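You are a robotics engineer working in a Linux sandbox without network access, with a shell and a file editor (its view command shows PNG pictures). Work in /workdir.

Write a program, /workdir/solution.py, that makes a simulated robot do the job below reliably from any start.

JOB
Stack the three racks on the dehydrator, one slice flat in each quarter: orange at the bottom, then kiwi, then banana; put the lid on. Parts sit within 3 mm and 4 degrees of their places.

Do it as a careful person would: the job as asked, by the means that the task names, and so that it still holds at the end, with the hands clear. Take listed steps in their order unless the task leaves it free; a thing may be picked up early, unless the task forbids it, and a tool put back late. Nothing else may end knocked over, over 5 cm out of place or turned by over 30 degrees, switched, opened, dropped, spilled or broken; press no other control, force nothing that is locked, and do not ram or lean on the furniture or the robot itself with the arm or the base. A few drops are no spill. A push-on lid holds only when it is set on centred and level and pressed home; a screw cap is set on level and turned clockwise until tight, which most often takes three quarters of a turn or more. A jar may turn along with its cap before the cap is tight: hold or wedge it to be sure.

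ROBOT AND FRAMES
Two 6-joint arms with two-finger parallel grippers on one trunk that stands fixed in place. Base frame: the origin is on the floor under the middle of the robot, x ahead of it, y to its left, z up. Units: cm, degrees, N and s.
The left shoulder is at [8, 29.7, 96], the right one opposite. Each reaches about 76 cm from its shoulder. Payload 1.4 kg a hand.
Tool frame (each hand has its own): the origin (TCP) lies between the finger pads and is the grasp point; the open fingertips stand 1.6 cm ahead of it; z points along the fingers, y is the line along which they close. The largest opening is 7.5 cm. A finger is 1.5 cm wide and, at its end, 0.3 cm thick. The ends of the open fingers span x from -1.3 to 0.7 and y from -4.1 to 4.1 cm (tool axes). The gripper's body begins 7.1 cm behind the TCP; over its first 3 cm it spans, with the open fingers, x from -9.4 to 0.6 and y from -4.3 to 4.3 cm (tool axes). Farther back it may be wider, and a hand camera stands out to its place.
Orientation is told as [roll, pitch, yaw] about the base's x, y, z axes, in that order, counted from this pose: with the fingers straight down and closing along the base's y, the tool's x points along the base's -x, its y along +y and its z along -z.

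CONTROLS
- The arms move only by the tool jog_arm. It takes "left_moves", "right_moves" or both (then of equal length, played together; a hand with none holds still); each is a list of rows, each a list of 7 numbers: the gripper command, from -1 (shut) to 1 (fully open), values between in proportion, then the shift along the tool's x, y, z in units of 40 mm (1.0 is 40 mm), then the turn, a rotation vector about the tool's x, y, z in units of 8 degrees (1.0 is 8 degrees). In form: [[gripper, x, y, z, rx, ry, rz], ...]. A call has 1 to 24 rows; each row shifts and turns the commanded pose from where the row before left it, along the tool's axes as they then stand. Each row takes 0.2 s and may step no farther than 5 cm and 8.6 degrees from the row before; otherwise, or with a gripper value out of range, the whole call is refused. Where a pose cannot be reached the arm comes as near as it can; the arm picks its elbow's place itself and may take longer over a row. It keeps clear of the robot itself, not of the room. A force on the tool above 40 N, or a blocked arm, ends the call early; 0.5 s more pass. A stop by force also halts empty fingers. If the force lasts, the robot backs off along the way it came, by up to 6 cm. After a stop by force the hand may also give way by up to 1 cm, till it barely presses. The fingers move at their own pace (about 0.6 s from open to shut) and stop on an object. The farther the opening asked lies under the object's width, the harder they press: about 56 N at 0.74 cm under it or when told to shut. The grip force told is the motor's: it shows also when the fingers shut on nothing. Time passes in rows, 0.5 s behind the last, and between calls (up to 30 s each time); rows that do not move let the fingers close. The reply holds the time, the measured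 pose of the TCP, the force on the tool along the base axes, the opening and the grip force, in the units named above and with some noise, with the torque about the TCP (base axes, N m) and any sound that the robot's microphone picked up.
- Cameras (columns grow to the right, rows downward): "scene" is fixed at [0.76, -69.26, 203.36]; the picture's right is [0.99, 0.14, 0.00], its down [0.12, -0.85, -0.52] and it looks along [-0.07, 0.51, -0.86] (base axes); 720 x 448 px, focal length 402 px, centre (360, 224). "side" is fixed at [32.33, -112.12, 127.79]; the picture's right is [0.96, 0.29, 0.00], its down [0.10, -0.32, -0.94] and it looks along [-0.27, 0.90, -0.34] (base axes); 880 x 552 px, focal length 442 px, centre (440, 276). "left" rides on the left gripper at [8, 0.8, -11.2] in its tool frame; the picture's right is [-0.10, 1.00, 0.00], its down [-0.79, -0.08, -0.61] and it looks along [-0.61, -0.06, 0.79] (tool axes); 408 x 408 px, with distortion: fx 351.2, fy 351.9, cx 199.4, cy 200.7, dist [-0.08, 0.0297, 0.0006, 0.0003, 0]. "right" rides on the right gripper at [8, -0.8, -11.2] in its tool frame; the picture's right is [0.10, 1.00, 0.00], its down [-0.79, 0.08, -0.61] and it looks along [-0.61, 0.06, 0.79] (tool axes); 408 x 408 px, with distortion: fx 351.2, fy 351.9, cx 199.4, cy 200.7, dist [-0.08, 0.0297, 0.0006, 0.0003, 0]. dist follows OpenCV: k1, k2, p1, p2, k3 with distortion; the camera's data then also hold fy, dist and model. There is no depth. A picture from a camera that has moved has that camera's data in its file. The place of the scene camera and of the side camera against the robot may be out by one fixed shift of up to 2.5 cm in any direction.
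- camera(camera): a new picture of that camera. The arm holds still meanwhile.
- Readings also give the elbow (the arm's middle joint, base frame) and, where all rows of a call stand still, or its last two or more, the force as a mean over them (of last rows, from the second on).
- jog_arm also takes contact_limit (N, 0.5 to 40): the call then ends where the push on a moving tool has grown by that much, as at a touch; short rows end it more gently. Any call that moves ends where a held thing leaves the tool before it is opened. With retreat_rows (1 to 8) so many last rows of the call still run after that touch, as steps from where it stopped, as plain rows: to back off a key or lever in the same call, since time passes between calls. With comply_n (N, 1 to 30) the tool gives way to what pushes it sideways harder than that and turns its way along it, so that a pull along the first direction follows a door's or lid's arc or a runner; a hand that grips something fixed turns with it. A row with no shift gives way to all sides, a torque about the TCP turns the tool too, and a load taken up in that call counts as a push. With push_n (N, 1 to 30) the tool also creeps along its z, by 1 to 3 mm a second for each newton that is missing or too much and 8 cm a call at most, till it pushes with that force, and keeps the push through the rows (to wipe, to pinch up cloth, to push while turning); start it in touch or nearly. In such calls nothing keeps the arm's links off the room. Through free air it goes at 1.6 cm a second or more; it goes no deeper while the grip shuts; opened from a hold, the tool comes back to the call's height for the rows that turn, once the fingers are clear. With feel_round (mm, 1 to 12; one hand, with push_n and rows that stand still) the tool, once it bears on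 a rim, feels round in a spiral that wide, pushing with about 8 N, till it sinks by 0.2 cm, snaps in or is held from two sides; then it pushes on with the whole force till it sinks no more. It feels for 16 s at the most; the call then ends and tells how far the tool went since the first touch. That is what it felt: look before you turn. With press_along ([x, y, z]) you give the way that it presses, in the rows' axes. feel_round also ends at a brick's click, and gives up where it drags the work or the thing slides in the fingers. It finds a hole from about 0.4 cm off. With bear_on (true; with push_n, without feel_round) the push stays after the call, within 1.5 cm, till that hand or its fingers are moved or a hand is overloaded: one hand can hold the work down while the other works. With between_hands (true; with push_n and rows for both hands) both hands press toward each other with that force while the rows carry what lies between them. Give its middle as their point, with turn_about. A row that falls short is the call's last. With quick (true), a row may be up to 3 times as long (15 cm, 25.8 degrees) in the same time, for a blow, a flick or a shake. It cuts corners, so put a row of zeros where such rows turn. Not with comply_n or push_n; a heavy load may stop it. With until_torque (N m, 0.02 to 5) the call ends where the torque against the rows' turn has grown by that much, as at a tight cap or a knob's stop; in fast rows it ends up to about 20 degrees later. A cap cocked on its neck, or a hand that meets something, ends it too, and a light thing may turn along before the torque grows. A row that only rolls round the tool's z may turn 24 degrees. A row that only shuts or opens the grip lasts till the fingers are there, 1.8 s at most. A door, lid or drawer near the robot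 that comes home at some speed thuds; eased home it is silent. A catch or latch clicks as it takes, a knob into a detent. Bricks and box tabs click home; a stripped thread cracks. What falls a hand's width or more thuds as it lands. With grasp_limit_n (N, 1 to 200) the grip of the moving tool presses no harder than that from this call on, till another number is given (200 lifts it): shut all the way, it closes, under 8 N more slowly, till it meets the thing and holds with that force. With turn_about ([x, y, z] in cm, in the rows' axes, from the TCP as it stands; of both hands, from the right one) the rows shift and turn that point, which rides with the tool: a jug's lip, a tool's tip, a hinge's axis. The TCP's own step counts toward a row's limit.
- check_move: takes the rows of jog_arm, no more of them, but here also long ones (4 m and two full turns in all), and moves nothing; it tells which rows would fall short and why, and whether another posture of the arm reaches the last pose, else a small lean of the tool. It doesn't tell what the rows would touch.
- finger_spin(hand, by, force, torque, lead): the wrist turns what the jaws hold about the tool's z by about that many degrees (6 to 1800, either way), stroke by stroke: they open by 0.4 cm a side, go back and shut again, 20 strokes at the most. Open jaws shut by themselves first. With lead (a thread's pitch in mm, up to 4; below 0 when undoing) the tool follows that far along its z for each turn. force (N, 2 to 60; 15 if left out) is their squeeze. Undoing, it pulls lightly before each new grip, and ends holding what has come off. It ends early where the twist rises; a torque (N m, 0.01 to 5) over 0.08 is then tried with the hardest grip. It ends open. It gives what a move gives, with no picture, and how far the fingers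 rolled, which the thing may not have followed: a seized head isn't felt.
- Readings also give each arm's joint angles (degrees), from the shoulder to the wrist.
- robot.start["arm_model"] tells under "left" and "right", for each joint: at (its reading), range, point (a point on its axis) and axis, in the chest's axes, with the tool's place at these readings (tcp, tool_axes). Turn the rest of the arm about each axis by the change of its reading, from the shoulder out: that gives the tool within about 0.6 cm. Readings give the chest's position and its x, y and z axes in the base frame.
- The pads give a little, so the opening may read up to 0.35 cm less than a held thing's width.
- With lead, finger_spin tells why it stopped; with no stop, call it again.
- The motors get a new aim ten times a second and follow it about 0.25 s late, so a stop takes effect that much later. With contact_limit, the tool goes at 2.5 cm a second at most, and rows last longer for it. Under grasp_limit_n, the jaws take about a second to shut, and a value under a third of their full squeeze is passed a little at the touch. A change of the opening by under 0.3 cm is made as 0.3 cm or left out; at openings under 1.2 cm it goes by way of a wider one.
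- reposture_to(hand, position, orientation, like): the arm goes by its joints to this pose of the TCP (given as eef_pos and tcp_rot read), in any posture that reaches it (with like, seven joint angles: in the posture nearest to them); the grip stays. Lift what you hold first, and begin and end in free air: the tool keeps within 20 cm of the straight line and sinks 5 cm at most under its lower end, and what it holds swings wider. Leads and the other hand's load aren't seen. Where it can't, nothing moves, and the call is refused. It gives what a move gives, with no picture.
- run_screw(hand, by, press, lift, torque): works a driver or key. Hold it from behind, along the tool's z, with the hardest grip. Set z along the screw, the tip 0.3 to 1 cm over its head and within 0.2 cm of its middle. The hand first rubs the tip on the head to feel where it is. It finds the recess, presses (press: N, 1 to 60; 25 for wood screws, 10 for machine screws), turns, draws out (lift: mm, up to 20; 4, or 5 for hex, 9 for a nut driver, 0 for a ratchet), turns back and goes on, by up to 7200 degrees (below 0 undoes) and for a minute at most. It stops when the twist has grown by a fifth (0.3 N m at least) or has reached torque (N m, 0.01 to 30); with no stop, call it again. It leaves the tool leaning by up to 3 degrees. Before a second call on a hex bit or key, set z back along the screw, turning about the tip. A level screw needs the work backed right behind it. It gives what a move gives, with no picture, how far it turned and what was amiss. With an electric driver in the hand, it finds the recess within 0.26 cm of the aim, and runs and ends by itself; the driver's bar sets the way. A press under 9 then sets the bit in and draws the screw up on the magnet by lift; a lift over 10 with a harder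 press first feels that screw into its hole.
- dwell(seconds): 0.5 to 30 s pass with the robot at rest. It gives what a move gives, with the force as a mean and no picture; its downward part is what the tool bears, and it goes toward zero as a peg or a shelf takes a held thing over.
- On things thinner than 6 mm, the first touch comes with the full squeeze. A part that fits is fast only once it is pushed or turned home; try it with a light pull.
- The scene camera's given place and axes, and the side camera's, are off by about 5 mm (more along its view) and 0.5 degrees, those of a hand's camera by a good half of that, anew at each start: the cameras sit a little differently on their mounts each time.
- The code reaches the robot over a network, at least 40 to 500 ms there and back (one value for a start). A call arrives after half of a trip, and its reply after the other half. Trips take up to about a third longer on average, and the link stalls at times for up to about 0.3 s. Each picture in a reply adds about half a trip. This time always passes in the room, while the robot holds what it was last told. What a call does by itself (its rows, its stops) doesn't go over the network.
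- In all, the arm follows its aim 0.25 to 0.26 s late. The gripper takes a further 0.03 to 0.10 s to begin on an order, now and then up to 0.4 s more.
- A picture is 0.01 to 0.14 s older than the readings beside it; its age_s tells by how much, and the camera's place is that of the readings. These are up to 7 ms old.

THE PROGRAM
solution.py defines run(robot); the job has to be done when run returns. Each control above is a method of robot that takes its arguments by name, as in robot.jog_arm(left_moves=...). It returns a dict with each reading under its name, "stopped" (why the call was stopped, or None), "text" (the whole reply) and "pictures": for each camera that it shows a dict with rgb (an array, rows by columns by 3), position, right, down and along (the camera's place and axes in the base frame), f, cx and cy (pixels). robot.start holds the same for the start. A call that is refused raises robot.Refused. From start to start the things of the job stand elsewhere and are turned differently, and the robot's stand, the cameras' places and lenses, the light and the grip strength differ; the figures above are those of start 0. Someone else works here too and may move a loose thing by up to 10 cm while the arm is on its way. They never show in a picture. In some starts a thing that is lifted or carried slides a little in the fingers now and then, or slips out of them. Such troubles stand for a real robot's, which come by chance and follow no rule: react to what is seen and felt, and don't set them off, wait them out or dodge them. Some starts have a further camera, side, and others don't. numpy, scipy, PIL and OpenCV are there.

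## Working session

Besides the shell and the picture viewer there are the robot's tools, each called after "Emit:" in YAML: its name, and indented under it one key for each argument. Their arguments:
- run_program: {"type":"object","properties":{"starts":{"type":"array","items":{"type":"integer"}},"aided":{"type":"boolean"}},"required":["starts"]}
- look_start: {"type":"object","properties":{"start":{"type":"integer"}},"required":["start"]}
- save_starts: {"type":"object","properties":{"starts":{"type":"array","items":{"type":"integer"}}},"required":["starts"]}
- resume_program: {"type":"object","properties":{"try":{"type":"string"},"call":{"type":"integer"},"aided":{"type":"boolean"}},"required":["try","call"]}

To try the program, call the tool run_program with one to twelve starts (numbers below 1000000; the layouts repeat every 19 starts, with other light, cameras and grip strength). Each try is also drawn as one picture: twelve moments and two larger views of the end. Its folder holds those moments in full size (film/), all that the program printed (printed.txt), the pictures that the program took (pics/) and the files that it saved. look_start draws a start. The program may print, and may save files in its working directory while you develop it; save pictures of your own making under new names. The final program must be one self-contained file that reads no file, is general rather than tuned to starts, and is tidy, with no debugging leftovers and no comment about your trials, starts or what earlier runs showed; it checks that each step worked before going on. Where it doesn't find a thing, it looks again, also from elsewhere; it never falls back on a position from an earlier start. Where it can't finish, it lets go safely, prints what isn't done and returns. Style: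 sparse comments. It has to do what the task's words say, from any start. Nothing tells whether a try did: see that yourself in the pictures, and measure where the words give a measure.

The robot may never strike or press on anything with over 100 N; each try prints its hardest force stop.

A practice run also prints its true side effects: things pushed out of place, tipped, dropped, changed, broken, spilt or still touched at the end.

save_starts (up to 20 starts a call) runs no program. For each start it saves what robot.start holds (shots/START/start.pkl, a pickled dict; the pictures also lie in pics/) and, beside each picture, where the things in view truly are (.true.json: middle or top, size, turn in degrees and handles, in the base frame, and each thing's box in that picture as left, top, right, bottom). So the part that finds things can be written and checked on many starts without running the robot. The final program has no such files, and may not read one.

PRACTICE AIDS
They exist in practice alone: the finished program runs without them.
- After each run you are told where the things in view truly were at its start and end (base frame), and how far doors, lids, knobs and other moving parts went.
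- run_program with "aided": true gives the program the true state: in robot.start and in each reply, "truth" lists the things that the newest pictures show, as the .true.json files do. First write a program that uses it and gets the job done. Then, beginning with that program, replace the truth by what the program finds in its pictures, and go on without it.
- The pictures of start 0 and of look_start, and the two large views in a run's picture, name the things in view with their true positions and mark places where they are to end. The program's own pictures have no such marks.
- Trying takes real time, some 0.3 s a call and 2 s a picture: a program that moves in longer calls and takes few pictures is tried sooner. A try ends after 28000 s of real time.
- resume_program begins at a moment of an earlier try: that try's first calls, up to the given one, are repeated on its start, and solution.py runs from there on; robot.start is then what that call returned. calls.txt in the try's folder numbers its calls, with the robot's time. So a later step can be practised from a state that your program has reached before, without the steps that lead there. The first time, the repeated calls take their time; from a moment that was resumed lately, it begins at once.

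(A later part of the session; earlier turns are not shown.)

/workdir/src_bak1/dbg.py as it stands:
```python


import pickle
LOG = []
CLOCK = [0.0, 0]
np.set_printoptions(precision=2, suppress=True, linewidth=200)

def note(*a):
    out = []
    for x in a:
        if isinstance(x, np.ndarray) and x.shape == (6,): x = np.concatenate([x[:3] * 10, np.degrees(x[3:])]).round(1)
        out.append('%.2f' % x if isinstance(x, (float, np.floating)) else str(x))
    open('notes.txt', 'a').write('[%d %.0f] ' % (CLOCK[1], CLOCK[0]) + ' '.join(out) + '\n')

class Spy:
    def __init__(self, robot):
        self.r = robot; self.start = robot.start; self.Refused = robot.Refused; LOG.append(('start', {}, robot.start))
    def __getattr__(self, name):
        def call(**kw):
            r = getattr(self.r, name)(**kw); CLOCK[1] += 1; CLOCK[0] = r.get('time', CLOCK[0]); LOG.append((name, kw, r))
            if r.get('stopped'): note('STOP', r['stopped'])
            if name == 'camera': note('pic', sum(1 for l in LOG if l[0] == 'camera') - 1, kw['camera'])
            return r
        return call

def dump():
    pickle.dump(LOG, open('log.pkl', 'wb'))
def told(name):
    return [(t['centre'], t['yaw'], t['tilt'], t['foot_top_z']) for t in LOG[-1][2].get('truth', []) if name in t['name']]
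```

```bash
cd /workdir && cat src/kin.py src/arm.py
```

```text
import collections
import copy
import functools
import itertools
import math

import cv2
import numpy as np
from scipy import ndimage, optimize
from scipy.spatial.transform import Rotation

UP = np.array([0.0, 0.0, 1.0])
FINGERS_DOWN = np.diag([-1.0, 1.0, -1.0])


# ---------------------------------------------------------------- geometry

def rot(vector):
    return cv2.Rodrigues(np.asarray(vector, float).reshape(3, 1))[0]


def rotvec(matrix):
    return Rotation.from_matrix(matrix).as_rotvec()


def turn(degrees):
    return rot(UP * math.radians(degrees))


def pose(rotation=None, position=(0, 0, 0)):
    out = np.eye(4)
    if rotation is not None:
        out[:3, :3] = rotation
    out[:3, 3] = position
    return out


def inv(frame):
    return pose(frame[:3, :3].T, -frame[:3, :3].T @ frame[:3, 3])


def apply(frame, points):
    return np.asarray(points, float) @ frame[:3, :3].T + frame[:3, 3]


def shifted(frame, by):
    return pose(frame[:3, :3], frame[:3, 3] + np.asarray(by, float))


def wrap(angle, period=360.0):
    return (angle + period / 2) % period - period / 2


def heading(vector):
    return math.degrees(math.atan2(vector[1], vector[0]))


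def apart(a, b):
    return math.hypot(a[0] - b[0], a[1] - b[1])


def tilt(frame):
    return math.degrees(math.acos(min(frame[2, 2], 1.0)))


def levelled(frame):
    return pose(turn(heading(frame[:3, 0])), frame[:3, 3])


def on_ray(eye, point, height):
    """Where the ray from an eye through a point has that height."""
    return eye + (point - eye) * (height - eye[2]) / (point[2] - eye[2])


def tool_pose(position, yaw, lean):
    """Fingers leaning from straight down toward the heading `yaw`, closing level."""
    return pose(turn(yaw) @ rot([0, -math.radians(lean), 0]) @ FINGERS_DOWN, position)


def between(a, b, share):
    spin = rotvec(a[:3, :3].T @ b[:3, :3])
    return pose(a[:3, :3] @ rot(spin * share), a[:3, 3] + share * (b[:3, 3] - a[:3, 3]))


def distance(a, b):
    """Centimetres and degrees between two poses."""
    angle = np.linalg.norm(rotvec(a[:3, :3].T @ b[:3, :3]))
    return float(np.linalg.norm(a[:3, 3] - b[:3, 3])), math.degrees(angle)


class Kinematics:
    """Closed-form model of one arm: a swivel, three parallel joints and a two-axis wrist."""

    JOINTS = [0, 1, 3, 4, 5, 6]

    def __init__(self, model, chest):
        def column(name):
            return np.array([model[name][j] for j in self.JOINTS], float)

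        self.at, self.range = column("at"), column("range")
        self.points = apply(chest, column("point"))
        axes = column("axis") @ chest[:3, :3].T
        self.axes = axes / np.linalg.norm(axes, axis=1, keepdims=True)
        tool = Rotation.from_matrix(np.array(model["tool_axes"]).T).as_matrix()
        self.home = chest @ pose(tool, model["tcp"])
        self.foot = self.points[0]
        self.wrist = apply(inv(self.home), self._wrist_centre())
        self.shoulder_out = np.linalg.norm((self.points[1] - self.foot)[:2])
        self.upper, self.fore = np.linalg.norm(np.diff(self.points[1:4], axis=0), axis=1)
        self.link = np.linalg.norm(self._wrist_centre() - self.points[3])
        self.signs = np.sign([self.axes[0][2], 1, 1, 1, 1, 1])
        self.zero = self._angles(self.home)[0]
        for j in range(1, 6):
            nudged = self._angles(self.forward(self.at + np.eye(6)[j]))[0]
            self.signs[j] = np.sign(wrap(nudged[j] - self.zero[j]))

    def _wrist_centre(self):
        return self.points[4] + self.axes[4] * ((self.points[5] - self.points[4]) @ self.axes[4])

    def frames(self, joints):
        out, frame = [], np.eye(4)
        for point, axis, angle in zip(self.points, self.axes, np.radians(joints - self.at)):
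            spin = rot(axis * angle)
            frame = frame @ pose(spin, point - spin @ point)
            out.append(frame)
        return out

    def forward(self, joints):
        return self.frames(joints)[-1] @ self.home

    def _angles(self, tool):
        centre = apply(tool, self.wrist)
        swivel = heading(centre - self.foot)
        local = turn(-swivel) @ tool[:3, :3]
        along = local[:, 2]
        side = math.asin(np.clip(along[1], -1, 1))
        pitch = math.atan2(along[0], -along[2])
        radial = np.array([math.cos(pitch), 0, math.sin(pitch)])
        roll = math.atan2(radial @ local[:, 1], -radial @ local[:, 0])
        out = np.linalg.norm((centre - self.foot)[:2]) - self.shoulder_out - self.link * math.sin(pitch)
        up = centre[2] - self.points[1][2] + self.link * math.cos(pitch)
        span = math.hypot(out, up)
        cosine = (span ** 2 - self.upper ** 2 - self.fore ** 2) / (2 * self.upper * self.fore)
        bend = math.acos(np.clip(cosine, -1, 1))
        lift = math.atan2(up, out) + math.atan2(self.fore * math.sin(bend), self.upper + self.fore * math.cos(bend))
        angles = [swivel, *np.degrees([lift, bend, pitch - lift + bend, side, roll])]
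        return np.array(angles), self.upper + self.fore - span

    def inverse(self, tool):
        """Joint readings for a pose, and the centimetres of reach left over."""
        angles, slack = self._angles(tool)
        return self.at + self.signs * wrap(angles - self.zero), slack

    def margin(self, tool):
        """How far a pose lies inside the workspace, in centimetres or fifths of degrees."""
        joints, slack = self.inverse(tool)
        room = np.minimum(joints - self.range[:, 0], self.range[:, 1] - joints).min()
        return min(slack, room / 5)


# ---------------------------------------------------------------- the arms

class Trouble(Exception):
    """A step did not work out."""


def reading(reply, hand):
    spin = Rotation.from_euler("xyz", reply[f"{hand}_tcp_rot"], degrees=True).as_matrix()
    return pose(spin @ FINGERS_DOWN, reply[f"{hand}_eef_pos"])


def camera_frame(picture):
    axes = np.array([picture["right"], picture["down"], picture["along"]]).T
    return pose(Rotation.from_matrix(axes).as_matrix(), picture["position"])


class Arm:
    """Moves one hand in true poses; `errors` holds what its readings are out by (joints, foot, tool)."""

    OPEN, UNLIMITED = 7.5, 200
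    SPREAD = np.concatenate([np.radians([1.5, 1.5, 1.5, 3, 3, 3]), [0.7] * 3, np.radians([0.7] * 3),
                             [0.4] * 3, np.radians([1.5] * 3)])

    def __init__(self, robot, hand):
        start = robot.start
        self.robot, self.hand, self.reply = robot, hand, start
        self.kin = Kinematics(start["arm_model"][hand], pose(np.array(start["chest axes"]).T, start["chest position"]))
        self.errors = np.zeros(18)
        self.aim = self.read
        self.lag = np.zeros(6)
        self.opening = self.OPEN
        self.cast = np.ones(3, np.float32)
        self.held = None
        self.mount = inv(self.read) @ camera_frame(start["pictures"][hand])

    @property
    def read(self):
        return reading(self.reply, self.hand)

    @property
    def gap(self):
        return self.reply[f"{self.hand}_finger_gap"]

    @property
    def tool(self):
        return self.locate(self.read)[0]

    @property
    def load(self):
        return apply(self.held[1], shell(self.held[0].kind)) if self.held else np.zeros((0, 3))

    def locate(self, read):
        """The true pose for a reading, and the frames of the links."""
        joints = self.kin.inverse(read)[0]
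        foot = pose(None, self.kin.foot)
        root = nudge(foot, self.errors[6:12]) @ inv(foot)
        links = [root @ frame for frame in self.kin.frames(joints + np.degrees(self.errors[:6]))]
        tool = links[-1] @ inv(self.kin.frames(joints)[-1]) @ read
        return nudge(tool, self.errors[12:]), links

    def sway(self, read, frame):
        """The true pose for a reading, and how each error moves a frame that rides on the hand."""
        tool, links = self.locate(read)
        frame = tool @ frame

        def about(centre, axis):
            return [*np.cross(axis, frame[:3, 3] - centre), *axis]

        columns = [about(apply(link, point), link[:3, :3] @ axis)
                   for link, point, axis in zip(links, self.kin.points, self.kin.axes)]
        for centre, axes in ((self.kin.foot, np.eye(3)), (tool[:3, 3], tool[:3, :3].T)):
            columns += [[*axis, 0, 0, 0] for axis in axes] + [about(centre, axis) for axis in axes]
        return frame, np.kron(np.eye(2), frame[:3, :3].T) @ np.array(columns).T

    def reading_for(self, tool, rounds=3):
        read = tool
        for _ in range(rounds):
            read = read @ inv(self.locate(read)[0]) @ tool
        return read

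    def margin(self, tool):
        return self.kin.margin(self.reading_for(tool, 1))

    def send(self, aims, **options):
        """Commands a list of poses, one to a row. Gives the reason if the robot stopped early."""
        for first in range(0, len(aims), 24):
            path = [self.aim, *aims[first:first + 24]]
            steps = [twist_between(a, b) for a, b in zip(path, path[1:])]
            rows = [[2 * self.opening / self.OPEN - 1, *(step[:3] / 4).tolist(), *(np.degrees(step[3:]) / 8).tolist()]
                    for step in steps]
            self.reply = self.robot.jog_arm(**{f"{self.hand}_moves": rows}, **options)
            self.aim = path[-1]
            if self.reply["stopped"]:
                passed = [between(a, b, share) for a, b in zip(path, path[1:]) for share in np.linspace(0, 1, 21)]
                self.aim = min(passed, key=lambda aim: np.dot(distance(aim, self.read), (1, 0.1)))
                return self.reply["stopped"]
        return None

    def move(self, *goals, step=3.0, rest=0, **options):
        """Goes along straight lines through true poses."""
        aims, last = [], self.aim
        for goal in goals:
            aim = nudge(self.reading_for(goal), self.lag)
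            far, angle = distance(last, aim)
            count = max(1, math.ceil(far / step), math.ceil(angle / min(2.4 * step, 7)))
            aims += [between(last, aim, (k + 1) / count) for k in range(count)]
            last = aim
        return self.send(aims + [last] * rest, **options)

    def settle(self, goal, within=0.13, tries=5):
        """Takes up what friction and sag leave between the command and the reading."""
        for attempt in range(tries):
            miss = twist_between(self.tool, goal)
            if max(np.linalg.norm(miss[:3]), 10 * np.linalg.norm(miss[3:])) < within * (1 + attempt / 6):
                break
            self.lag = np.clip(self.lag + 0.7 * miss, -np.repeat([1.5, 0.06], 3), np.repeat([1.5, 0.06], 3))
            if self.move(goal, rest=1):
                raise Trouble(f"the {self.hand} arm was stopped")
        if distance(self.tool, goal)[0] > within + 0.6:
            raise Trouble(f"the {self.hand} hand fell short")

    def grip(self, opening, force=None):
        self.opening = min(opening, self.OPEN)
        self.send([self.aim] * 2, **({"grasp_limit_n": force} if force else {}))
        return self.gap

    def holds(self):
        """Whether the part that was taken still keeps the jaws apart."""
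        for _ in range(3 if self.held else 0):
            if self.gap > self.opening + 0.22 or self.reply[f"{self.hand}_grasp_force"] > 0.5:
                return self.gap < self.held[0].kind.width + 0.25
            self.send([self.aim])
        return False

    def shoot(self):
        return self.robot.camera(camera=self.hand)["pictures"][self.hand], self.read, self.gap

    def view(self, picture, read, gap):
        view = View(picture, self.locate(read)[0] @ self.mount, self.cast)
        view.arm, view.read = self, read
        hide_hand(view, self.mount, gap)
        return view

    def look(self):
        return self.view(*self.shoot())


# ---------------------------------------------------------------- calibration from what the hands see

class Place:
    """Where a part rests, level, until it is moved. `height` is that of its origin over the table."""

    def __init__(self, kind, frame, height=None):
        self.kind, self.height = kind, height or getattr(kind, "origin", 0.0)
        self.sighting = self.in_rack = None
        self.put(frame)

    def put(self, frame):
        self.frame = levelled(frame)

    @property
    def centre(self):
        return self.frame[:3, 3]

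    @property
    def yaw(self):
        return heading(self.frame[:3, 0])

    @property
    def seen(self):
        """Its pose, tilt included, by the latest picture."""
        if self.sighting is None:
            return self.frame
        arm, read, local = self.sighting
        return arm.locate(read)[0] @ arm.mount @ local

    @property
    def likely(self):
        """Its pose by the latest picture, with the distance drawn toward that of its known height."""
        seen = self.seen
        if self.sighting is None:
            return seen
        eye = (seen @ inv(self.sighting[2]))[:3, 3]
        return pose(self.frame[:3, :3], on_ray(eye, seen[:3, 3], (seen[2, 3] + self.centre[2]) / 2))


class Calibration:
    """Fits the errors of both arms, the table's height and the parts' places to all sightings."""

    PLAY = math.radians(0.09)

    def __init__(self, arms, table):
        self.arms, self.table = arms, table
        self.sightings, self.places, self.doubt = [], [], None

    def compare(self, place, arm, read, local, blur):
        """What a sighting misses its place by, how that depends on the unknowns, and its noise."""
        frame, sway = arm.sway(read, arm.mount @ local)
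        own = 18 * len(self.arms)
        slope = np.zeros((6, own + 1 + 3 * len(self.places)))
        slope[:, 18 * self.arms.index(arm):][:, :18] = sway
        slope[2, own] = -1
        slope[[0, 1, 5], own + 1 + 3 * self.places.index(place) + np.arange(3)] = -1
        return twist_between(place.frame, frame), slope, blur + self.PLAY ** 2 * sway[:, :6] @ sway[:, :6].T

    def add(self, place, fit):
        sighting = (place, fit.view.arm, fit.view.read, fit.local, np.linalg.inv(fit.info + fit.prior))
        if place in self.places:
            miss, slope, noise = self.compare(*sighting)
            level = np.ix_([0, 1, 5], [0, 1, 5])
            doubt = (slope @ self.doubt @ slope.T + noise)[level] + np.diag([0.05, 0.05, 0.003]) ** 2
            if miss[[0, 1, 5]] @ np.linalg.solve(doubt, miss[[0, 1, 5]]) > 25:
                note("moved", place.kind.name, miss)
                self.release(place)
        if place not in self.places:
            place.put(fit.frame)
            self.places.append(place)
        self.sightings.append(sighting)
        self.solve()

    def release(self, place):
        """Keeps the sightings of a part that leaves its place."""
        if place in self.places:
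            former = self.places[self.places.index(place)] = Place(place.kind, place.frame, place.height)
            self.sightings = [(former if seen is place else seen, *rest) for seen, *rest in self.sightings]

    def solve(self):
        own = 18 * len(self.arms)
        stiffness = np.concatenate([Arm.SPREAD] * len(self.arms) + [np.full(1 + 3 * len(self.places), 20.0)]) ** -2.0
        for leniency in (400, 25, 25):
            normal, pull = np.diag(stiffness), np.zeros(len(stiffness))
            pull[:own] = stiffness[:own] * np.concatenate([arm.errors for arm in self.arms])
            for place in self.places:
                place.frame[2, 3] = self.table + place.height
            for sighting in self.sightings:
                miss, slope, noise = self.compare(*sighting)
                weight = np.linalg.inv(noise)
                weight /= 1 + miss @ weight @ miss / leniency
                normal += slope.T @ weight @ slope
                pull += slope.T @ weight @ miss
            self.doubt = np.linalg.inv(normal)
            step = -self.doubt @ pull
            for arm, change in zip(self.arms, step[:own].reshape(-1, 18)):
                arm.errors = arm.errors + change
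            self.table += step[own]
            for place, (x, y, yaw) in zip(self.places, step[own + 1:].reshape(-1, 3)):
                place.frame = nudge(place.frame, np.array([x, y, step[own], 0, 0, yaw]))
```

```bash
cd /workdir && cat src/room.py src/plan.py src/dbg.py
```

```text
# ---------------------------------------------------------------- keeping clear of things

PAD = np.array([0.1, 0.0, 1.25])
FINGER_SECTIONS = np.array([[1.6, -0.42, 0.3], [-0.95, -2.2, 0.74], [-4.1, -4.8, 2.1], [-6.15, -9.4, 2.4]])
HAND = np.array([[8.7, 0, -12.1, 1.9], *[[x, 0, -12.1, 0.8] for x in (0, 1.5, 3, 4.5, 6)],
                 *[[x, y, -7.7, 1.6] for x in (-1, -4.4, -7.8) for y in np.linspace(-3.8, 3.8, 5)],
                 *[[-4.4, 0, z, 3.8] for z in (-11, -14)], [-4.4, 0, -16.6, 5.0]])


def fingers(gap):
    depths = np.array([1.6, 1.2, 0.8, 0.3, -0.3, -0.95, -1.6, -2.2, -2.8, -3.4, -4.1, -4.8, -5.5, -6.15])
    back, thick = (np.interp(-depths, -FINGER_SECTIONS[:, 0], FINGER_SECTIONS[:, k]) for k in (1, 2))
    return np.vstack([np.column_stack([x + 0 * depths, side * (gap / 2 + y + 0 * depths), depths])
                      for x in (0.65, back) for y in (0, thick) for side in (-1, 1)])


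def grasp_pose(point, yaw, lean):
    """The pads round an upright line, with the lowest corner of the fingers level with a point on it."""
    tool = tool_pose((0, 0, 0), yaw, lean)
    lowest = apply(tool, FINGER_BACK[:2])[:, 2].min()
    return shifted(tool, point - np.array([*apply(tool, PAD)[:2], lowest]))


def backed(tool, by):
    return tool @ pose(None, [0, 0, -by])


def shell(kind):
    """Points on the underside of a part, in its own axes."""
    if isinstance(kind, Fruit):
        return circle(kind.radius, -kind.origin, 12)
    return square_grid(np.linspace(-HALF, HALF, 9), -kind.origin)


class Room:
    """The table, all that stands on it and the plate that bears the arms, as upright solids."""

    STAND = [0, 0, 89, 1, 0, 15.3, 45, 0, False]

    def __init__(self, places, table):
        self.table = table
        rows = [[*apply(place.frame, [x, y, top]), *place.frame[:2, 0], half_x, half_y, radius, floor]
                for place in places for x, y, half_x, half_y, radius, top, floor in place.kind.solids]
        self.solids = np.array([[0, 0, table, 1, 0, 500, 500, 0, True], self.STAND, *rows], float)

    def distances(self, points):
        x, y, top, cos, sin, half_x, half_y, radius, _ = self.solids.T
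        dx, dy = points[:, :1] - x, points[:, 1:2] - y
        u, v = abs(dx * cos + dy * sin) - half_x, abs(dy * cos - dx * sin) - half_y
        aside = np.hypot(np.maximum(u, 0), np.maximum(v, 0)) + np.minimum(np.maximum(u, v), 0) - radius
        above = points[:, 2:] - top
        return np.hypot(np.maximum(aside, 0), np.maximum(above, 0)) + np.minimum(np.maximum(aside, above), 0)

    def hides(self, eye, point, margin=0.3):
        """Whether something tall stands between a camera and a point."""
        distances = self.distances(np.linspace(point + 0.5 * UP, eye, 40))
        return bool((distances[:, self.solids[:, 2] > point[2] + 1.5] < margin).any())

    def clearance(self, arm, tool, gap=None, load=None):
        """The least distance from a hand, its forearm and its load to anything."""
        near = np.vstack([fingers(arm.gap if gap is None else gap), arm.load if load is None else load])
        links = arm.kin.frames(arm.kin.inverse(tool)[0])
        forearm = np.linspace(apply(links[2], arm.kin.points[3]), apply(links[2], arm.kin.points[2]), 6)
        balls = np.vstack([apply(tool, HAND[:, :3]), forearm])
        radii = np.concatenate([HAND[:, 3], np.full(6, 5.0)])
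        return min((self.distances(apply(tool, near)) + self.solids[:, -1]).min(),
                   (self.distances(balls).min(axis=1) - radii).min())

    def route(self, arm, goal):
        """Poses that lead up, round the shoulder and down to a goal, no higher than need be."""
        start, foot = arm.tool, arm.kin.foot * [1, 1, 0]
        floor = [min(2.0, self.clearance(arm, end) - 0.2) for end in (start, goal)]
        reach = min(0.3, arm.margin(start) - 0.2, arm.margin(goal) - 0.2)

        def drawn_in(tool):
            for _ in range(25):
                if arm.margin(tool) >= reach:
                    break
                tool = shifted(tool, turn(heading(tool[:3, 3] - foot)) @ [-0.7, 0, 0])
            return tool

        def line(a, b):
            count = math.ceil(distance(a, b)[0] / 2)
            return [between(a, b, (k + 1) / count) for k in range(count)]

        def arc(a, b):
            swivels = [heading(end[:3, 3] - foot) for end in (a, b)]
            a, b = (pose(turn(-swivel)) @ shifted(end, -foot) for end, swivel in zip((a, b), swivels))
            sweep = wrap(swivels[1] - swivels[0])
            far, angle = distance(a, b)
            count = math.ceil(max(math.hypot(far, math.radians(sweep) * max(a[0, 3], b[0, 3])) / 2.8, (angle + abs(sweep)) / 6.5, 1))
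            return [drawn_in(pose(turn(swivels[0] + sweep * share), foot) @ between(a, b, share))
                    for share in np.arange(1, count + 1) / count]

        for height in self.table + np.arange(0, 40, 2.0):
            if 0 < height - self.table and height <= min(start[2, 3], goal[2, 3]):
                continue
            tops = [drawn_in(shifted(end, UP * max(height - end[2, 3], 0))) for end in (start, goal)]
            legs = line(start, tops[0]), arc(*tops), line(tops[1], goal)
            needs = floor[0], 2.0, floor[1]
            if all(self.clearance(arm, tool) >= min(need, max(floor) + 1.5) and arm.margin(tool) >= reach - 0.3
                   for leg, need in zip(legs, needs) for tool in leg):
                return [tool for leg in legs for tool in leg]
        raise Trouble(f"the {arm.hand} arm has no free way")

    def viewpoints(self, arm, point, away, turned=0.0, slant=0.0):
        """Free poses from which the hand's camera has a point that far off, the steepest first."""
        ray = arm.mount[:3, :3] @ rot([math.radians(10), 0, 0]) @ UP
        radial, found = heading(point - arm.kin.foot), []
        for lean, yaw, roll in itertools.product(range(-15, 60, 5), (0, -15, 15, -30, 30), (0, -90, 90)):
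            tool = tool_pose((0, 0, 0), radial + turned + yaw, lean) @ pose(turn(roll))
            flat = math.degrees(math.acos(-tool[2, :3] @ ray))
            cost = abs(flat - 28 - slant) + 3 * max(flat - 55, 0) + 0.4 * abs(yaw) + 0.3 * abs(roll)
            found += [(cost + 60 * abs(stretch - 1), shifted(tool, point - apply(tool, arm.mount[:3, 3] + stretch * away * ray)))
                      for stretch in (1.0, 0.85, 1.2, 1.45)]
        for _, tool in sorted(found, key=lambda entry: entry[0]):
            if arm.margin(tool) > 1 and self.clearance(arm, tool) > 2.5:
                yield tool


# ---------------------------------------------------------------- choosing how to hold a part

LEANS = np.arange(0, 58, 4)
YAWS = np.arange(0, 360, 10)
RELEASE, CLAW = 0.6, 1.3
NO_LOAD = np.zeros((0, 3))

Move = collections.namedtuple("Move", "merit arm part target yaw lean")
Pull = collections.namedtuple("Pull", "merit arm part start end")


def grasp_on(kind, frame, yaw, lean):
    return frame @ grasp_pose(kind.hold * UP, yaw, lean)


def merit(room, arm, tool, gap, rise):
    """How well a hand can work at a pose and rise from it; minus infinity where it cannot."""
    aside = abs(wrap(heading(tool[:3, 1]) - 90 - heading(tool[:3, 3] - arm.kin.foot)))
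    if aside > 75 or arm.kin.margin(tool) < -3:
        return -math.inf
    margin = min(arm.margin(tool), arm.margin(shifted(tool, rise * UP)))
    clear = room.clearance(arm, tool, gap, NO_LOAD) if margin > 0.3 else 0
    return 0.25 * min(margin, 4) + 3 * min(clear, 1.0) - aside / 100 if clear > 0.2 else -math.inf


def best(moves):
    return max((move for move in moves if move), key=lambda move: move.merit, default=None)


class Target:
    """Where a part is to go, told from the thing that will bear it."""

    def __init__(self, kind, support, local, exact=True):
        self.kind, self.support, self.local, self.exact = kind, support, local, exact
        self.hover = Rack.top + 1.2 if isinstance(kind, Fruit) else 2.4
        self.opening = kind.width + (RELEASE if isinstance(kind, Fruit) else kind.spare)

    @property
    def frame(self):
        return self.support.frame @ self.local

    @property
    def centre(self):
        return self.frame[:3, 3]

    def place(self):
        return Place(self.kind, self.frame, self.support.height + self.local[2, 3])


class Planner:
    """Rates the ways to take parts to targets while nothing moves."""

    def __init__(self, table):
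        self.table = table
        self.merits = functools.lru_cache(maxsize=None)(self.merits)

    def merits(self, arm, where, without):
        kind, room = where.kind, self.table.room(without)
        gap, rise = (where.opening, where.hover) if isinstance(where, Target) else (kind.width + kind.spare, 1.5)
        tools = [grasp_on(kind, where.frame, yaw, lean) for lean in LEANS for yaw in YAWS]
        return np.reshape([merit(room, arm, tool, gap, rise) - self.qualms(tool) for tool in tools], (len(LEANS), -1))

    def qualms(self, tool):
        """What speaks against a grasp like one that has failed."""
        return sum(2 * max(1 - np.dot(distance(tool, failed), (1 / 4, 1 / 50)), 0) for failed in self.table.mishaps)

    def is_free(self, target, part):
        points = apply(target.frame, shell(part.kind) + UP * (0.3 if isinstance(part.kind, Fruit) else 1.0))
        return self.table.room(part).distances(points).min() > 0.2

    def move(self, part, target):
        """The best grasp, by either hand, that serves both to pick a part up and to put it down."""
        round_part, moves = isinstance(part.kind, Fruit), []
        fold = 1 if round_part else len(YAWS) // 4
        cost = abs(LEANS - 12) / 30 + (np.where(LEANS > 42, math.inf, np.maximum(LEANS - 28, 0) / 10) if target.exact else 0)
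        for arm in self.table.arms if self.is_free(target, part) else ():
            picks = self.merits(arm, part, part if round_part else None)
            if np.isfinite(picks).any():
                puts = self.merits(arm, target, part if apart(part.centre, target.centre) < 25 - 15 * round_part else None)
                puts = np.tile(puts.reshape(len(LEANS), -1, fold).max(axis=1), len(YAWS) // fold)
                total = picks + puts - cost[:, None]
                row, column = np.unravel_index(total.argmax(), total.shape)
                moves.append(Move(total[row, column], arm, part, target, YAWS[column], LEANS[row]))
        return best(move for move in moves if np.isfinite(move.merit))

    def relay(self, part, stops, targets):
        """The first leg of the best way to any of the targets by way of a stop."""
        moves = []
        for stop in stops:
            first = self.move(part, stop)
            rested = stop.place()
            second = first and best(self.move(rested, target) for target in targets)
            if second:
                moves.append(first._replace(merit=min(first.merit + 2, second.merit)))
        return best(moves)

    @staticmethod
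    def hooks(arm, part, way):
        """Where fingertips can draw a part along: worth, point, lean and the idle travel."""
        if part.kind is not Lid:
            wall = 8.6 / np.abs(way @ part.frame[:3, :2]).max()
            leans, depths = ((28, 36, 44, 50, 55), (1.2, 2.0)) if part.kind is Rack else ((4, 12, 20, 28, 36), (0.85,))
            for lean, inside, depth in itertools.product(leans, (1.4, 2, 2.6, 3.2, 3.8), depths):
                idle = inside - (depth - 0.3) * math.tan(math.radians(lean))
                yield depth - lean / 30 - idle, part.centre + (wall - inside) * way + (part.kind.top - depth) * UP, lean, idle
        else:
            # Past some 44 degrees of lean the pads no longer touch the lid, only the smooth fingers do.
            for lean, inside in itertools.product((28, 33, 37, 40, 43, 47, 51), (0.8, 1.3, 2)):
                points = apply(part.frame, square_marks(HALF - inside, 0, 1, span=7, count=7)[:, :3])
                yield inside - (lean / 38) ** 6, min(points, key=lambda point: apart(point, arm.kin.foot)), lean, 0.8

    def pull(self, part, wanted):
        """The best way to draw a part closer by about that shift, the lid by its top, the others by their near wall."""
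        arm, pulls = self.table.nearer_arm(part.centre), []
        room, others = self.table.room(), self.table.room(part)
        toward, lengths = heading(wanted), np.arange(0.5, np.linalg.norm(wanted) + 0.1, 0.5)
        for aside in range(-40, 41, 10):
            way = turn(toward + aside)[:, 0]
            underside = apply(part.frame, shell(part.kind)) + 0.9 * UP
            length = np.cumprod([others.distances(underside + length * way).min() > 0.3 for length in lengths]).sum() / 2
            for worth, point, lean, idle in self.hooks(arm, part, way) if length >= 1 else ():
                yaw, gain = heading(point - arm.kin.foot), length * math.cos(math.radians(aside))
                start = grasp_pose(point, yaw, lean)
                end = grasp_pose(point + (length + idle) * way, yaw, max(lean - 1.5 * gain, 28) if part.kind is Lid else lean)
                worth += gain / 2 + min(merit(room, arm, start, CLAW, 2), merit(others, arm, end, CLAW, 0))
                pulls.append(Pull(worth, arm, part, start, end))
        return best(pull for pull in pulls if np.isfinite(pull.merit))


import pickle, traceback
LOG, MEAS, THINGS = [], [], []
CLOCK = [0.0, 0, 0]
np.set_printoptions(precision=2, suppress=True, linewidth=200)

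def note(*a):
    out = []
    for x in a:
        if isinstance(x, np.ndarray) and x.shape == (6,): x = np.concatenate([x[:3] * 10, np.degrees(x[3:])]).round(1)
        out.append('%.2f' % x if isinstance(x, (float, np.floating)) else str(x))
    open('notes.txt', 'a').write('[%d %.0f p%d] ' % (CLOCK[1], CLOCK[0], CLOCK[2] - 1) + ' '.join(out) + '\n')

class Spy:
    def __init__(self, robot):
        self.r = robot; self.start = robot.start; self.Refused = robot.Refused; LOG.append(('start', {}, robot.start))
    def __getattr__(self, name):
        def call(**kw):
            r = getattr(self.r, name)(**kw); CLOCK[1] += 1; CLOCK[0] = r.get('time', CLOCK[0]); kept = r
            if name == 'camera':
                p = r['pictures'][kw['camera']]; cv2.imwrite('p%d.png' % CLOCK[2], np.asarray(p['rgb'])[..., ::-1])
                kept = {**r, 'pictures': {kw['camera']: {**p, 'rgb': 'p%d.png' % CLOCK[2]}}}
            LOG.append((name, kw, kept))
            if r.get('stopped') and 'as much as was asked' not in r['stopped']: note('STOP', r['stopped'])
            sound = [l for l in r.get('text', '').split('\n') if 'sound' in l or 'hear' in l or 'microphone' in l]
            if sound: note('SOUND', *sound)
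            if name == 'camera': CLOCK[2] += 1
            return r
        return call

def dump():
    pickle.dump(LOG, open('log.pkl', 'wb')); pickle.dump(MEAS, open('meas.pkl', 'wb'))

def truth_near(frame, kind):
    name = 'base' if kind is Base else 'lid' if kind is Lid else kind.name
    ts = [t for t in LOG[-1][2].get('truth', []) if name in t['name']]
    return min(ts, key=lambda t: np.linalg.norm(np.array(t['centre']) - frame[:3, 3]), default=None)

def told_near(frame, kind):
    t = truth_near(frame, kind)
    return t and 'T%s %d t%d' % (t['centre'], t['yaw'] % 90, t['tilt'])

def check(frame, kind):
    t = truth_near(frame, kind)
    return t and 'err%s t%d' % (((frame[:3, 3] - [*t['centre'][:2], (t['foot_top_z'][0] + t['foot_top_z'][1] - t['size'][2]) / 2 + kind.origin]) * 10).round(), t['tilt'])

def true_offset(frame, kind):
    t, r = truth_near(frame, kind), truth_near(frame, Rack)
    return t and r and ((turn(-r['yaw']) @ (np.array(t['centre']) - r['centre']))[:2], t['tilt'], round(t['foot_top_z'][0] - r['foot_top_z'][0], 1))

def spy_measure(owner, kind_of):
    inner = owner.__dict__['measure']; inner = getattr(inner, '__func__', inner)
    def measure(self, view, guess, *a, **k):
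        fit = inner(self, view, guess, *a, **k)
        MEAS.append(dict(kind=self.name, pic=CLOCK[2] - 1, frame=view.frame, guess=guess, free=np.packbits(view.free), cast=getattr(view, 'arm').cast, kw=k, sig=float(view.gray[:9, :9].sum()),
                         fit=fit and (fit.frame, fit.share, fit.count, getattr(fit, 'lead', None))))
        return fit
    owner.measure = measure if owner is Fruit else classmethod(measure)
for _k in (Rack, Lid, Fruit): spy_measure(_k, None)

import io
NAMES = dict(Base=Base, Rack=Rack, Lid=Lid, Tray=Tray, Place=Place, Arm=Arm, Calibration=Calibration, Kinematics=Kinematics, Job=Job, ORANGE=ORANGE, KIWI=KIWI, BANANA=BANANA)
class Saver(pickle.Pickler):
    def persistent_id(self, o):
        if isinstance(o, Spy): return 'robot'
        return next((k for k, v in NAMES.items() if v is o), None)
class Loader(pickle.Unpickler):
    def persistent_load(self, k): return NAMES[k]
def checkpoint(job):
    shots, job.shots = job.shots, {a: [] for a in job.arms}
    Saver(open('ck%d.pkl' % CLOCK[1], 'wb')).dump(job); job.shots = shots; note('ck')
_persist = Job.persist
def persist(self, step, *a, **k):
    def both(): checkpoint(self); return step()
    return _persist(self, both, *a, **k)
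Job.persist = persist
RESUME, EXP = None, None

def run(robot):
    robot = NAMES['robot'] = Spy(robot)
    try:
        job = Loader(open(RESUME, 'rb')).load() if RESUME else Job(robot)
        try:
            if EXP: EXP(job)
            elif RESUME:
                CLOCK[1] = int(RESUME.split('ck')[-1][:-4]); job.tolerance = 0.18
                for level, fruit in enumerate(FRUITS, 1):
                    if len(job.stack) == level: job.persist(lambda: job.add(Rack), 10)
                    if len(job.stack) == level + 1: job.persist(lambda: job.fill(fruit), 20)
                job.persist(lambda: job.add(Lid), 10)
            else: job.do()
            note('DONE')
        except Trouble as t:
            note('GAVE UP', t); print('gave up', t)
        for arm in job.arms: job.park(arm)
    except Exception:
        note(traceback.format_exc()); print(traceback.format_exc()[-300:])
    finally:
        dump()
```

```bash
cd /workdir && cat src/table.py src/find.py
```

```text
# ---------------------------------------------------------------- knowing where things are

class Table:
    """What the robot knows about the table, and the looking that keeps it up to date."""

    USUAL_HEIGHTS = (74, 78, 70, 82, 66)
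    NEAR, FAR = np.array([29, 25, 0]), np.array([47, 23, 17])

    def __init__(self, robot):
        self.left, self.right = self.arms = [Arm(robot, hand) for hand in ("left", "right")]
        self.calibration = Calibration(self.arms, float(self.USUAL_HEIGHTS[0]))
        self.stack, self.loose, self.hints, self.mishaps, self.tray = [], [], [], [], None
        self.shots = {arm: [(robot.start["pictures"][arm.hand], arm.read, arm.gap)] for arm in self.arms}
        self.given_mounts = {arm: arm.mount for arm in self.arms}
        for arm in self.arms:
            self.find_mount(arm)

    @property
    def height(self):
        return self.calibration.table

    @property
    def top(self):
        return self.stack[-1]

    def all(self, kind):
        return [place for place in self.loose if place.kind is kind]

    def slices(self):
        return [place for place in self.loose if isinstance(place.kind, Fruit)]

    def room(self, *without):
        places = self.stack[-1:] + self.loose + [self.tray]
        return Room([place for place in places if place and place not in without], self.height)

    def over_stack(self, point, half=HALF):
        return np.abs(apply(inv(self.top.frame), point)[:2]).max() < half

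    def find_mount(self, arm):
        mount, share = find_mount([shot[0] for shot in self.shots[arm]], self.given_mounts[arm], Arm.OPEN)
        note("mount", arm.hand, share, mount[:3, 3] - self.given_mounts[arm][:3, 3])
        if share > 0.4:
            arm.mount = mount

    # -- moving about

    def station(self, arm, swivel, out, up, lean):
        return pose(turn(swivel), arm.kin.foot * [1, 1, 0]) @ tool_pose((out, 0, self.height + up), 0, lean)

    def park(self, arm):
        goal = self.station(arm, 50 if arm is self.left else -50, 27, 25, 0)
        if distance(arm.tool, goal)[0] > 4:
            self.travel(arm, self.room().route(arm, goal))

    def travel(self, arm, path):
        arm.lag = np.zeros(6)
        if arm.move(*path, step=3.3, rest=1, **({} if arm.held else {"grasp_limit_n": Arm.UNLIMITED})):
            raise Trouble(f"the {arm.hand} arm was stopped on its way")
        arm.aim = between(arm.aim, arm.read, 0.3)

    def go(self, arm, goal):
        path = self.room().route(arm, goal)
        self.park(self.right if arm is self.left else self.left)
        self.travel(arm, path)

    def face(self, arm, point, away, **how):
        """Brings a hand's camera to look at a point."""
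        room, arm.opening = self.room(), Arm.OPEN
        for tool in itertools.islice(room.viewpoints(arm, point, away, **how), 6):
            try:
                path = room.route(arm, tool)
            except Trouble:
                continue
            self.park(self.right if arm is self.left else self.left)
            return self.travel(arm, path)
        raise Trouble(f"the {arm.hand} camera finds no view")

    def nearer_arm(self, point):
        return min(self.arms, key=lambda arm: apart(arm.kin.foot, point))

    # -- measuring the square parts

    def sight(self, place, view, within=3.0):
        """Measures a part near where it is thought to be."""
        def guesses():
            yield place.seen
            for _, frame in spot(place.kind, view, place.centre, within)[:4]:
                yield frame

        view = copy.copy(view)
        for other in self.slices():
            if apart(other.centre, place.centre) < 13 and other.centre[2] > place.centre[2]:
                view.hide_slice(other.kind, other.seen)
        others = [other for other in self.all(place.kind) + self.stack if other is not place and other.kind is place.kind]
        for guess in guesses():
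            fit = place.kind.measure(view, guess)
            if (fit and abs(fit.frame[2, 3] - place.centre[2]) < (7 if place.kind is Base else 2.5)
                    and all(np.linalg.norm((other.centre - fit.frame[:3, 3]) / [5, 5, 1.6]) > 1 for other in others)):
                return fit.turned_toward(place.yaw, 90)
        return None

    def learn(self, place, fit):
        place.sighting = fit.view.arm, fit.view.read, fit.local
        self.calibration.add(place, fit)
        for other in self.slices():
            if place is self.top and other.sighting and other.sighting[1] is fit.view.read and self.over_stack(other.centre):
                other.in_rack = on_ray(fit.eye, (inv(fit.local) @ other.sighting[2])[:3, 3], other.kind.origin + 0.025)
            if other.in_rack is None:
                other.frame[:3, 3] = *other.seen[:2, 3], self.height + other.height
            else:
                other.frame[:3, 3] = apply(self.top.frame, other.in_rack)

    def update(self, place, fit):
        """Takes in a sighting of a part that may lie on something else."""
        if tilt(fit.frame) < 3 and abs(fit.frame[2, 3] - self.height - place.height) < 0.8:
            return self.learn(place, fit)
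        self.calibration.release(place)
        place.sighting, place.frame = (fit.view.arm, fit.view.read, fit.local), fit.frame
        note("askew", place.kind.name, fit.frame[:3, 3], tilt(fit.frame))

    def inspect(self, place, arm, ways=((24, 0, 0), (30, 25, 10), (20, -25, 15)), within=11.0):
        """Looks at a part, from elsewhere if need be. Gives the fit, or None if the part is not there."""
        for away, turned, slant in ways:
            self.face(arm, place.centre, away, turned=turned, slant=slant)
            view = arm.look()
            if place is self.top:
                self.notice_slices(view, place.centre, HALF)
            fit = self.sight(place, view, within)
            if fit:
                return fit
        return None

    # -- the first survey

    def sweep(self, arm, swivels, ring):
        arm.opening = Arm.OPEN
        for swivel in swivels:
            self.go(arm, self.station(arm, swivel, *ring))
            self.shots[arm].append(arm.shoot())
            yield arm.view(*self.shots[arm][-1])

    def spread(self, view, height):
        """The middle of the patch of table that a picture shows."""
        return np.array([*(view.frame[:3, 3] + 30 * view.frame[:3, 2])[:2], self.height + height])

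    def find_base(self):
        views = itertools.chain((arm.view(*self.shots[arm][0]) for arm in self.arms),
                                self.sweep(self.left, (-25, 0, 25, 50, -50), (33, 25, 8)),
                                self.sweep(self.right, (25, 0, -25), (33, 25, 8)))
        for view in views:
            for height in self.USUAL_HEIGHTS:
                centre = self.spread(view, Base.origin + height - self.height)
                for _, guess in spot(Base, view, centre, 28, least=0.45)[:2]:
                    fit = Base.measure(view, guess)
                    if fit and tilt(fit.frame) < 12:
                        self.calibration.table = fit.frame[2, 3] - Base.origin
                        self.stack = [Place(Base, fit.frame)]
                        return self.learn(self.stack[0], fit)
        raise Trouble("the dehydrator was not found")

    def calibrate(self, arm):
        base, good = self.stack[0], 0
        for away, turned, slant in ((27, 0, 0), (22, 35, 10), (30, -35, 20), (20, 0, 25), (32, 15, 0), (25, -15, 30)):
            self.face(arm, base.centre, away, turned=turned, slant=slant)
            self.shots[arm].append(arm.shoot())
            fit = self.sight(base, arm.view(*self.shots[arm][-1]), 11)
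            note("base", arm.hand, *((fit.share, fit.count, twist_between(base.frame, fit.frame)) if fit else ()))
            if fit:
                good += 1
                arm.cast = arm.cast * Base.cast(fit) ** (1 / good)
                self.learn(base, fit)
            if good == 4:
                break
        if not good:
            raise Trouble(f"the {arm.hand} camera cannot measure the dehydrator")
        self.find_mount(arm)
        self.calibration.solve()

    def is_free(self, point):
        """Whether a square part could stand there, within reach and clear of the known ones."""
        squares = [place for place in self.stack[-1:] + self.loose if not isinstance(place.kind, Fruit)]
        return (apart(self.nearer_arm(point).kin.foot, point) < 88
                and all(apart(place.centre, point) > 16 for place in squares))

    def gather(self, kind, views):
        """Finds parts of a kind in wide views. Gives the points that these leave in doubt, the likeliest first."""
        doubtful = []
        for view in views:
            for score, guess in spot(kind, view, self.spread(view, kind.origin + 0.1), 30, least=0.33)[:4]:
                if not self.is_free(guess[:3, 3]):
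                    continue
                fit = kind.measure(view, guess)
                if not fit or tilt(fit.frame) > 6 or abs(fit.frame[2, 3] - guess[2, 3]) > 2.5:
                    doubtful.append((score, guess[:3, 3]))
                elif self.is_free(fit.frame[:3, 3]):
                    note("found", kind.name, score, fit.share, fit.count, fit.frame[:3, 3], tilt(fit.frame))
                    self.loose.append(Place(kind, fit.frame))
                    self.learn(self.loose[-1], fit)
        return [point for _, point in sorted(doubtful, key=lambda entry: -entry[0])]

    def collect(self, kind, count, views):
        """Gathers parts from wide views, and looks straight at doubtful points while some are missing."""
        tried = []
        for point in self.gather(kind, views):
            if len(self.all(kind)) < count and len(tried) < 5 and self.is_free(point) and all(apart(point, t) > 6 for t in tried):
                tried.append(point)
                arm = self.nearer_arm(point)
                share = np.clip((apart(arm.kin.foot, point) - 38) / 25, 0, 1.25)
                note("doubt", kind.name, point)
                self.gather(kind, self.sweep(arm, [heading(point - arm.kin.foot)], self.NEAR + share * (self.FAR - self.NEAR)))

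    def scan(self, arm, shift=0):
        swivels = (np.arange(-25, 80, 25) if arm is self.left else np.arange(25, -30, -25)) + shift
        return [*self.sweep(arm, swivels, self.FAR), *self.sweep(arm, swivels[::-1], self.NEAR)]

    def search(self, kind, count):
        """Sweeps the table again, from other places than before, until enough parts of a kind are known."""
        for arm, shift in ((self.left, 12), (self.right, -12), (self.left, -30), (self.right, 20)):
            if len(self.all(kind)) >= count:
                return
            views = self.scan(arm, shift)
            if isinstance(kind, Fruit):
                for view in views:
                    self.notice_slices(view, self.spread(view, 0), 26, forget=False)
            else:
                self.collect(kind, count, views)

    def survey(self):
        self.find_base()
        self.calibrate(self.left)
        self.collect(Rack, 3, self.scan(self.left))
        self.calibrate(self.right)
        self.collect(Lid, 1, self.scan(self.right) + [self.left.view(*shot) for shot in self.shots[self.left]])
        views = [arm.view(*shot) for arm in self.arms for shot in self.shots[arm]]
        self.find_tray(views)
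        for view in views:
            self.notice_slices(view, self.spread(view, 0), 26, forget=False)

    # -- the tray and the slices

    def find_tray(self, views):
        middle = np.array([*self.stack[0].centre[:2], self.height + 0.9])
        blue = known = 0
        for view in views:
            above = Overhead(view, middle, 60)
            blue, known = blue + Tray.colour(above.rgb) * above.known, known + above.known
        labels, count = ndimage.label(ndimage.binary_opening(blue > 0.4 * np.maximum(known, 1), iterations=2))
        if count:
            cells = np.argwhere(labels == 1 + np.bincount(labels.ravel())[1:].argmax())
            centre, size, angle = cv2.minAreaRect((cells * CELL).astype(np.float32))
            frame = pose(turn(angle), [*(above.corner[:2] + centre), self.height])
            self.tray = Place(Tray(*np.array(size) / 2), frame) if len(cells) * CELL ** 2 > 100 else None
            note("tray", frame[:3, 3], angle, size)

    def slices_in(self, fruit, view, centre, half):
        """Measures the slices of a fruit on the table, the tray and the top rack. Gives their fits and heights."""
        eye, room = view.frame[:3, 3], Room([self.top], self.height)
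        in_rack = self.top.kind is Rack and self.over_stack(centre, HALF + half)
        for floor in (Tray.floor, self.top.height) if in_rack else (Tray.floor,):
            for _, guess in spot_slices(fruit, view, np.array([*centre[:2], self.height + floor + fruit.origin]), half):
                point = guess[:3, 3]
                if room.hides(eye, point) or np.linalg.norm(point - eye) > 48 or self.over_stack(point) != (floor > Tray.floor):
                    continue
                around = view.colours(apply(guess, circle(fruit.radius + 1.0, -fruit.origin)))
                bare = floor == Tray.floor and Tray.colour(around / 255).sum() < 0.25 * len(around)
                guess = shifted(guess, -UP * floor * bare)
                fit = fruit.measure(view, guess)
                if fit and abs(fit.frame[2, 3] - guess[2, 3]) < 2:
                    yield fit, guess[2, 3] - self.height

    def must_show(self, place, view):
        """Whether a slice could not be missed in a picture."""
        eye, radius = view.frame[:3, 3], place.kind.radius
        away = np.linalg.norm(eye - place.centre)
        return (away < min(40, 2.1 * (eye[2] - place.centre[2])) and view.shows(apply(place.frame, circle(radius + 0.5, 0)))
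                and not Room([self.top], self.height).hides(eye, place.centre, 0.6 * radius))

    def notice_slices(self, view, centre, half, forget=True, keep=None):
        """Updates the loose slices from a picture."""
        for fruit in FRUITS:
            missed = [place for place in self.all(fruit) if forget and place is not keep
                      and abs(place.centre - centre)[:2].max() < half - 1 and self.must_show(place, view)]
            for fit, height in self.slices_in(fruit, view, centre, half):
                twins = [place for place in self.all(fruit) if np.linalg.norm(place.centre - fit.frame[:3, 3]) < 1.4 * fruit.radius]
                place = twins[0] if twins else Place(fruit, fit.frame)
                if not twins:
                    self.loose.append(place)
                if forget or not place.sighting or np.linalg.norm(fit.local[:3, 3]) < np.linalg.norm(place.sighting[2][:3, 3]):
                    place.sighting, place.height, place.in_rack = (view.arm, view.read, fit.local), height, None
                    place.put(pose(None, [*fit.frame[:2, 3], self.height + height]))
                missed = [other for other in missed if other is not place]
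            for place in missed:
                note("forget", fruit.name, place.centre)
                self.hints.append((fruit, place.centre))
            self.loose = [place for place in self.loose if place not in missed]


# ---------------------------------------------------------------- searching a picture

CELL = 0.25


def detail(gray, known):
    """Log brightness without the finest grain and the slow shading."""
    logs = np.log(gray + 0.03) * known
    fine, broad = (smooth(logs, cm / CELL) / (smooth(known, cm / CELL) + 1e-3) for cm in (0.28, 1.5))
    return ((fine - broad) * known).astype(np.float32)


class Overhead:
    """A picture redrawn from above, on the level square round a point."""

    def __init__(self, view, centre, half):
        count = 2 * round(half / CELL)
        self.corner = np.asarray(centre, float) - np.array([1, 1, 0]) * (count - 1) * CELL / 2
        steps = (np.arange(2 * count) - 0.5) * CELL / 2
        points = self.corner + np.stack(np.broadcast_arrays(steps[:, None], steps, 0.0), axis=-1)
        pixels = view.pixels(apply(inv(view.frame), points))
        rays = view.frame[:3, 3] - points
        shown = view.sample(view.free, pixels) * (rays[..., 2] > 0.2 * np.linalg.norm(rays, axis=-1))

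        def halve(image):
            return cv2.resize(image.astype(np.float32), (count, count), interpolation=cv2.INTER_AREA)

        self.rgb = halve(view.sample(view.rgb, pixels)) / 255
        self.known = (halve(shown) > 0.9).astype(np.float32)

    def peaks(self, score, least, apart):
        tops = (score > least) & (score == ndimage.maximum_filter(score, 2 * round(apart / CELL) + 1))
        cells = sorted(map(tuple, np.argwhere(tops)), key=lambda cell: -score[cell])
        return [(cell, self.corner + np.array([*cell, 0]) * CELL) for cell in cells]


@functools.lru_cache(maxsize=None)
def templates(kind):
    steps = np.arange(-48, 49) * CELL
    fine = (steps[:, None] + np.array([-1, 0, 1]) * CELL / 3).ravel()
    grid = np.stack(np.broadcast_arrays(fine[:, None], fine, 0.0), axis=-1)
    yaws, shapes, areas = np.arange(0, kind.period, kind.period / 18 if kind.period > 30 else 2.5), [], []
    for yaw in yaws:
        x, y, _ = np.moveaxis(grid @ turn(yaw), -1, 0)
        gray, area = (cv2.resize(image.astype(np.float32), (97, 97), interpolation=cv2.INTER_AREA)
                      for image in (kind.shade(x, y), np.maximum(abs(x), abs(y)) < kind.pattern))
        shapes.append(detail(gray, area))
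        areas.append(area)
    return yaws, shapes, np.mean(areas, axis=0), np.mean(np.square(shapes), axis=0)


def spot(kind, view, centre, half, least=0.3):
    """Rough poses of the parts of one kind within `half` of a point at their height, the likeliest first."""
    above = Overhead(view, centre, half + HALF)
    yaws, shapes, area, power = templates(kind)
    image = detail(above.rgb.mean(axis=2), above.known)
    matches = np.array([correlate(image, shape) for shape in shapes])
    shown = correlate(above.known, power) / power.sum()
    energy = correlate(image ** 2 + 4e-4 * above.known, area)
    score = matches.max(axis=0) / np.sqrt(np.maximum(energy * power.sum(), 1e-3)) * (shown > 0.4)
    return [(score[cell], pose(turn(yaws[matches[:, cell[0], cell[1]].argmax()]), point))
            for cell, point in above.peaks(score, least, 6) if np.abs(point - centre).max() <= half]


def spot_slices(fruit, view, centre, half):
    """Rough middles of discs of a fruit's size and colour that stand out all round, the likeliest first."""
    above = Overhead(view, centre, half + 4)
    steps = np.arange(-16, 17) * CELL
    out, bearing = np.hypot(steps[:, None], steps), np.degrees(np.arctan2(steps, steps[:, None]))

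    def mean(mask):
        share = correlate(above.known, mask / mask.sum())
        return correlate(above.rgb * above.known[..., None], mask / mask.sum()) / (share[..., None] + 1e-4), share

    inside, shown = mean(out < 0.9 * fruit.radius)
    face, steps_out = tone(inside), []
    for sector in range(0, 360, 45):
        wedge = abs(wrap(bearing - sector)) < 22.5
        (near, _), (far, share) = (mean(wedge & (abs(out - fruit.radius - by) < 0.3)) for by in (-0.5, 0.4))
        step = np.linalg.norm(tone(far) - face, axis=-1) - np.linalg.norm(tone(near) - face, axis=-1)
        steps_out.append(np.where(share > 0.5, 0.5 * np.tanh(2 * step), 0.02))
    off = np.linalg.norm((face[..., :2] - fruit.hue) / fruit.leeway, axis=-1)
    score = np.sort(steps_out, axis=0)[1:6].mean(axis=0) * np.clip(1.5 - off, 0, 1) * (shown > 0.7)
    return [(score[cell], pose(None, point)) for cell, point in above.peaks(score, 0.08, fruit.radius)
            if np.abs(point - centre).max() <= half]
```

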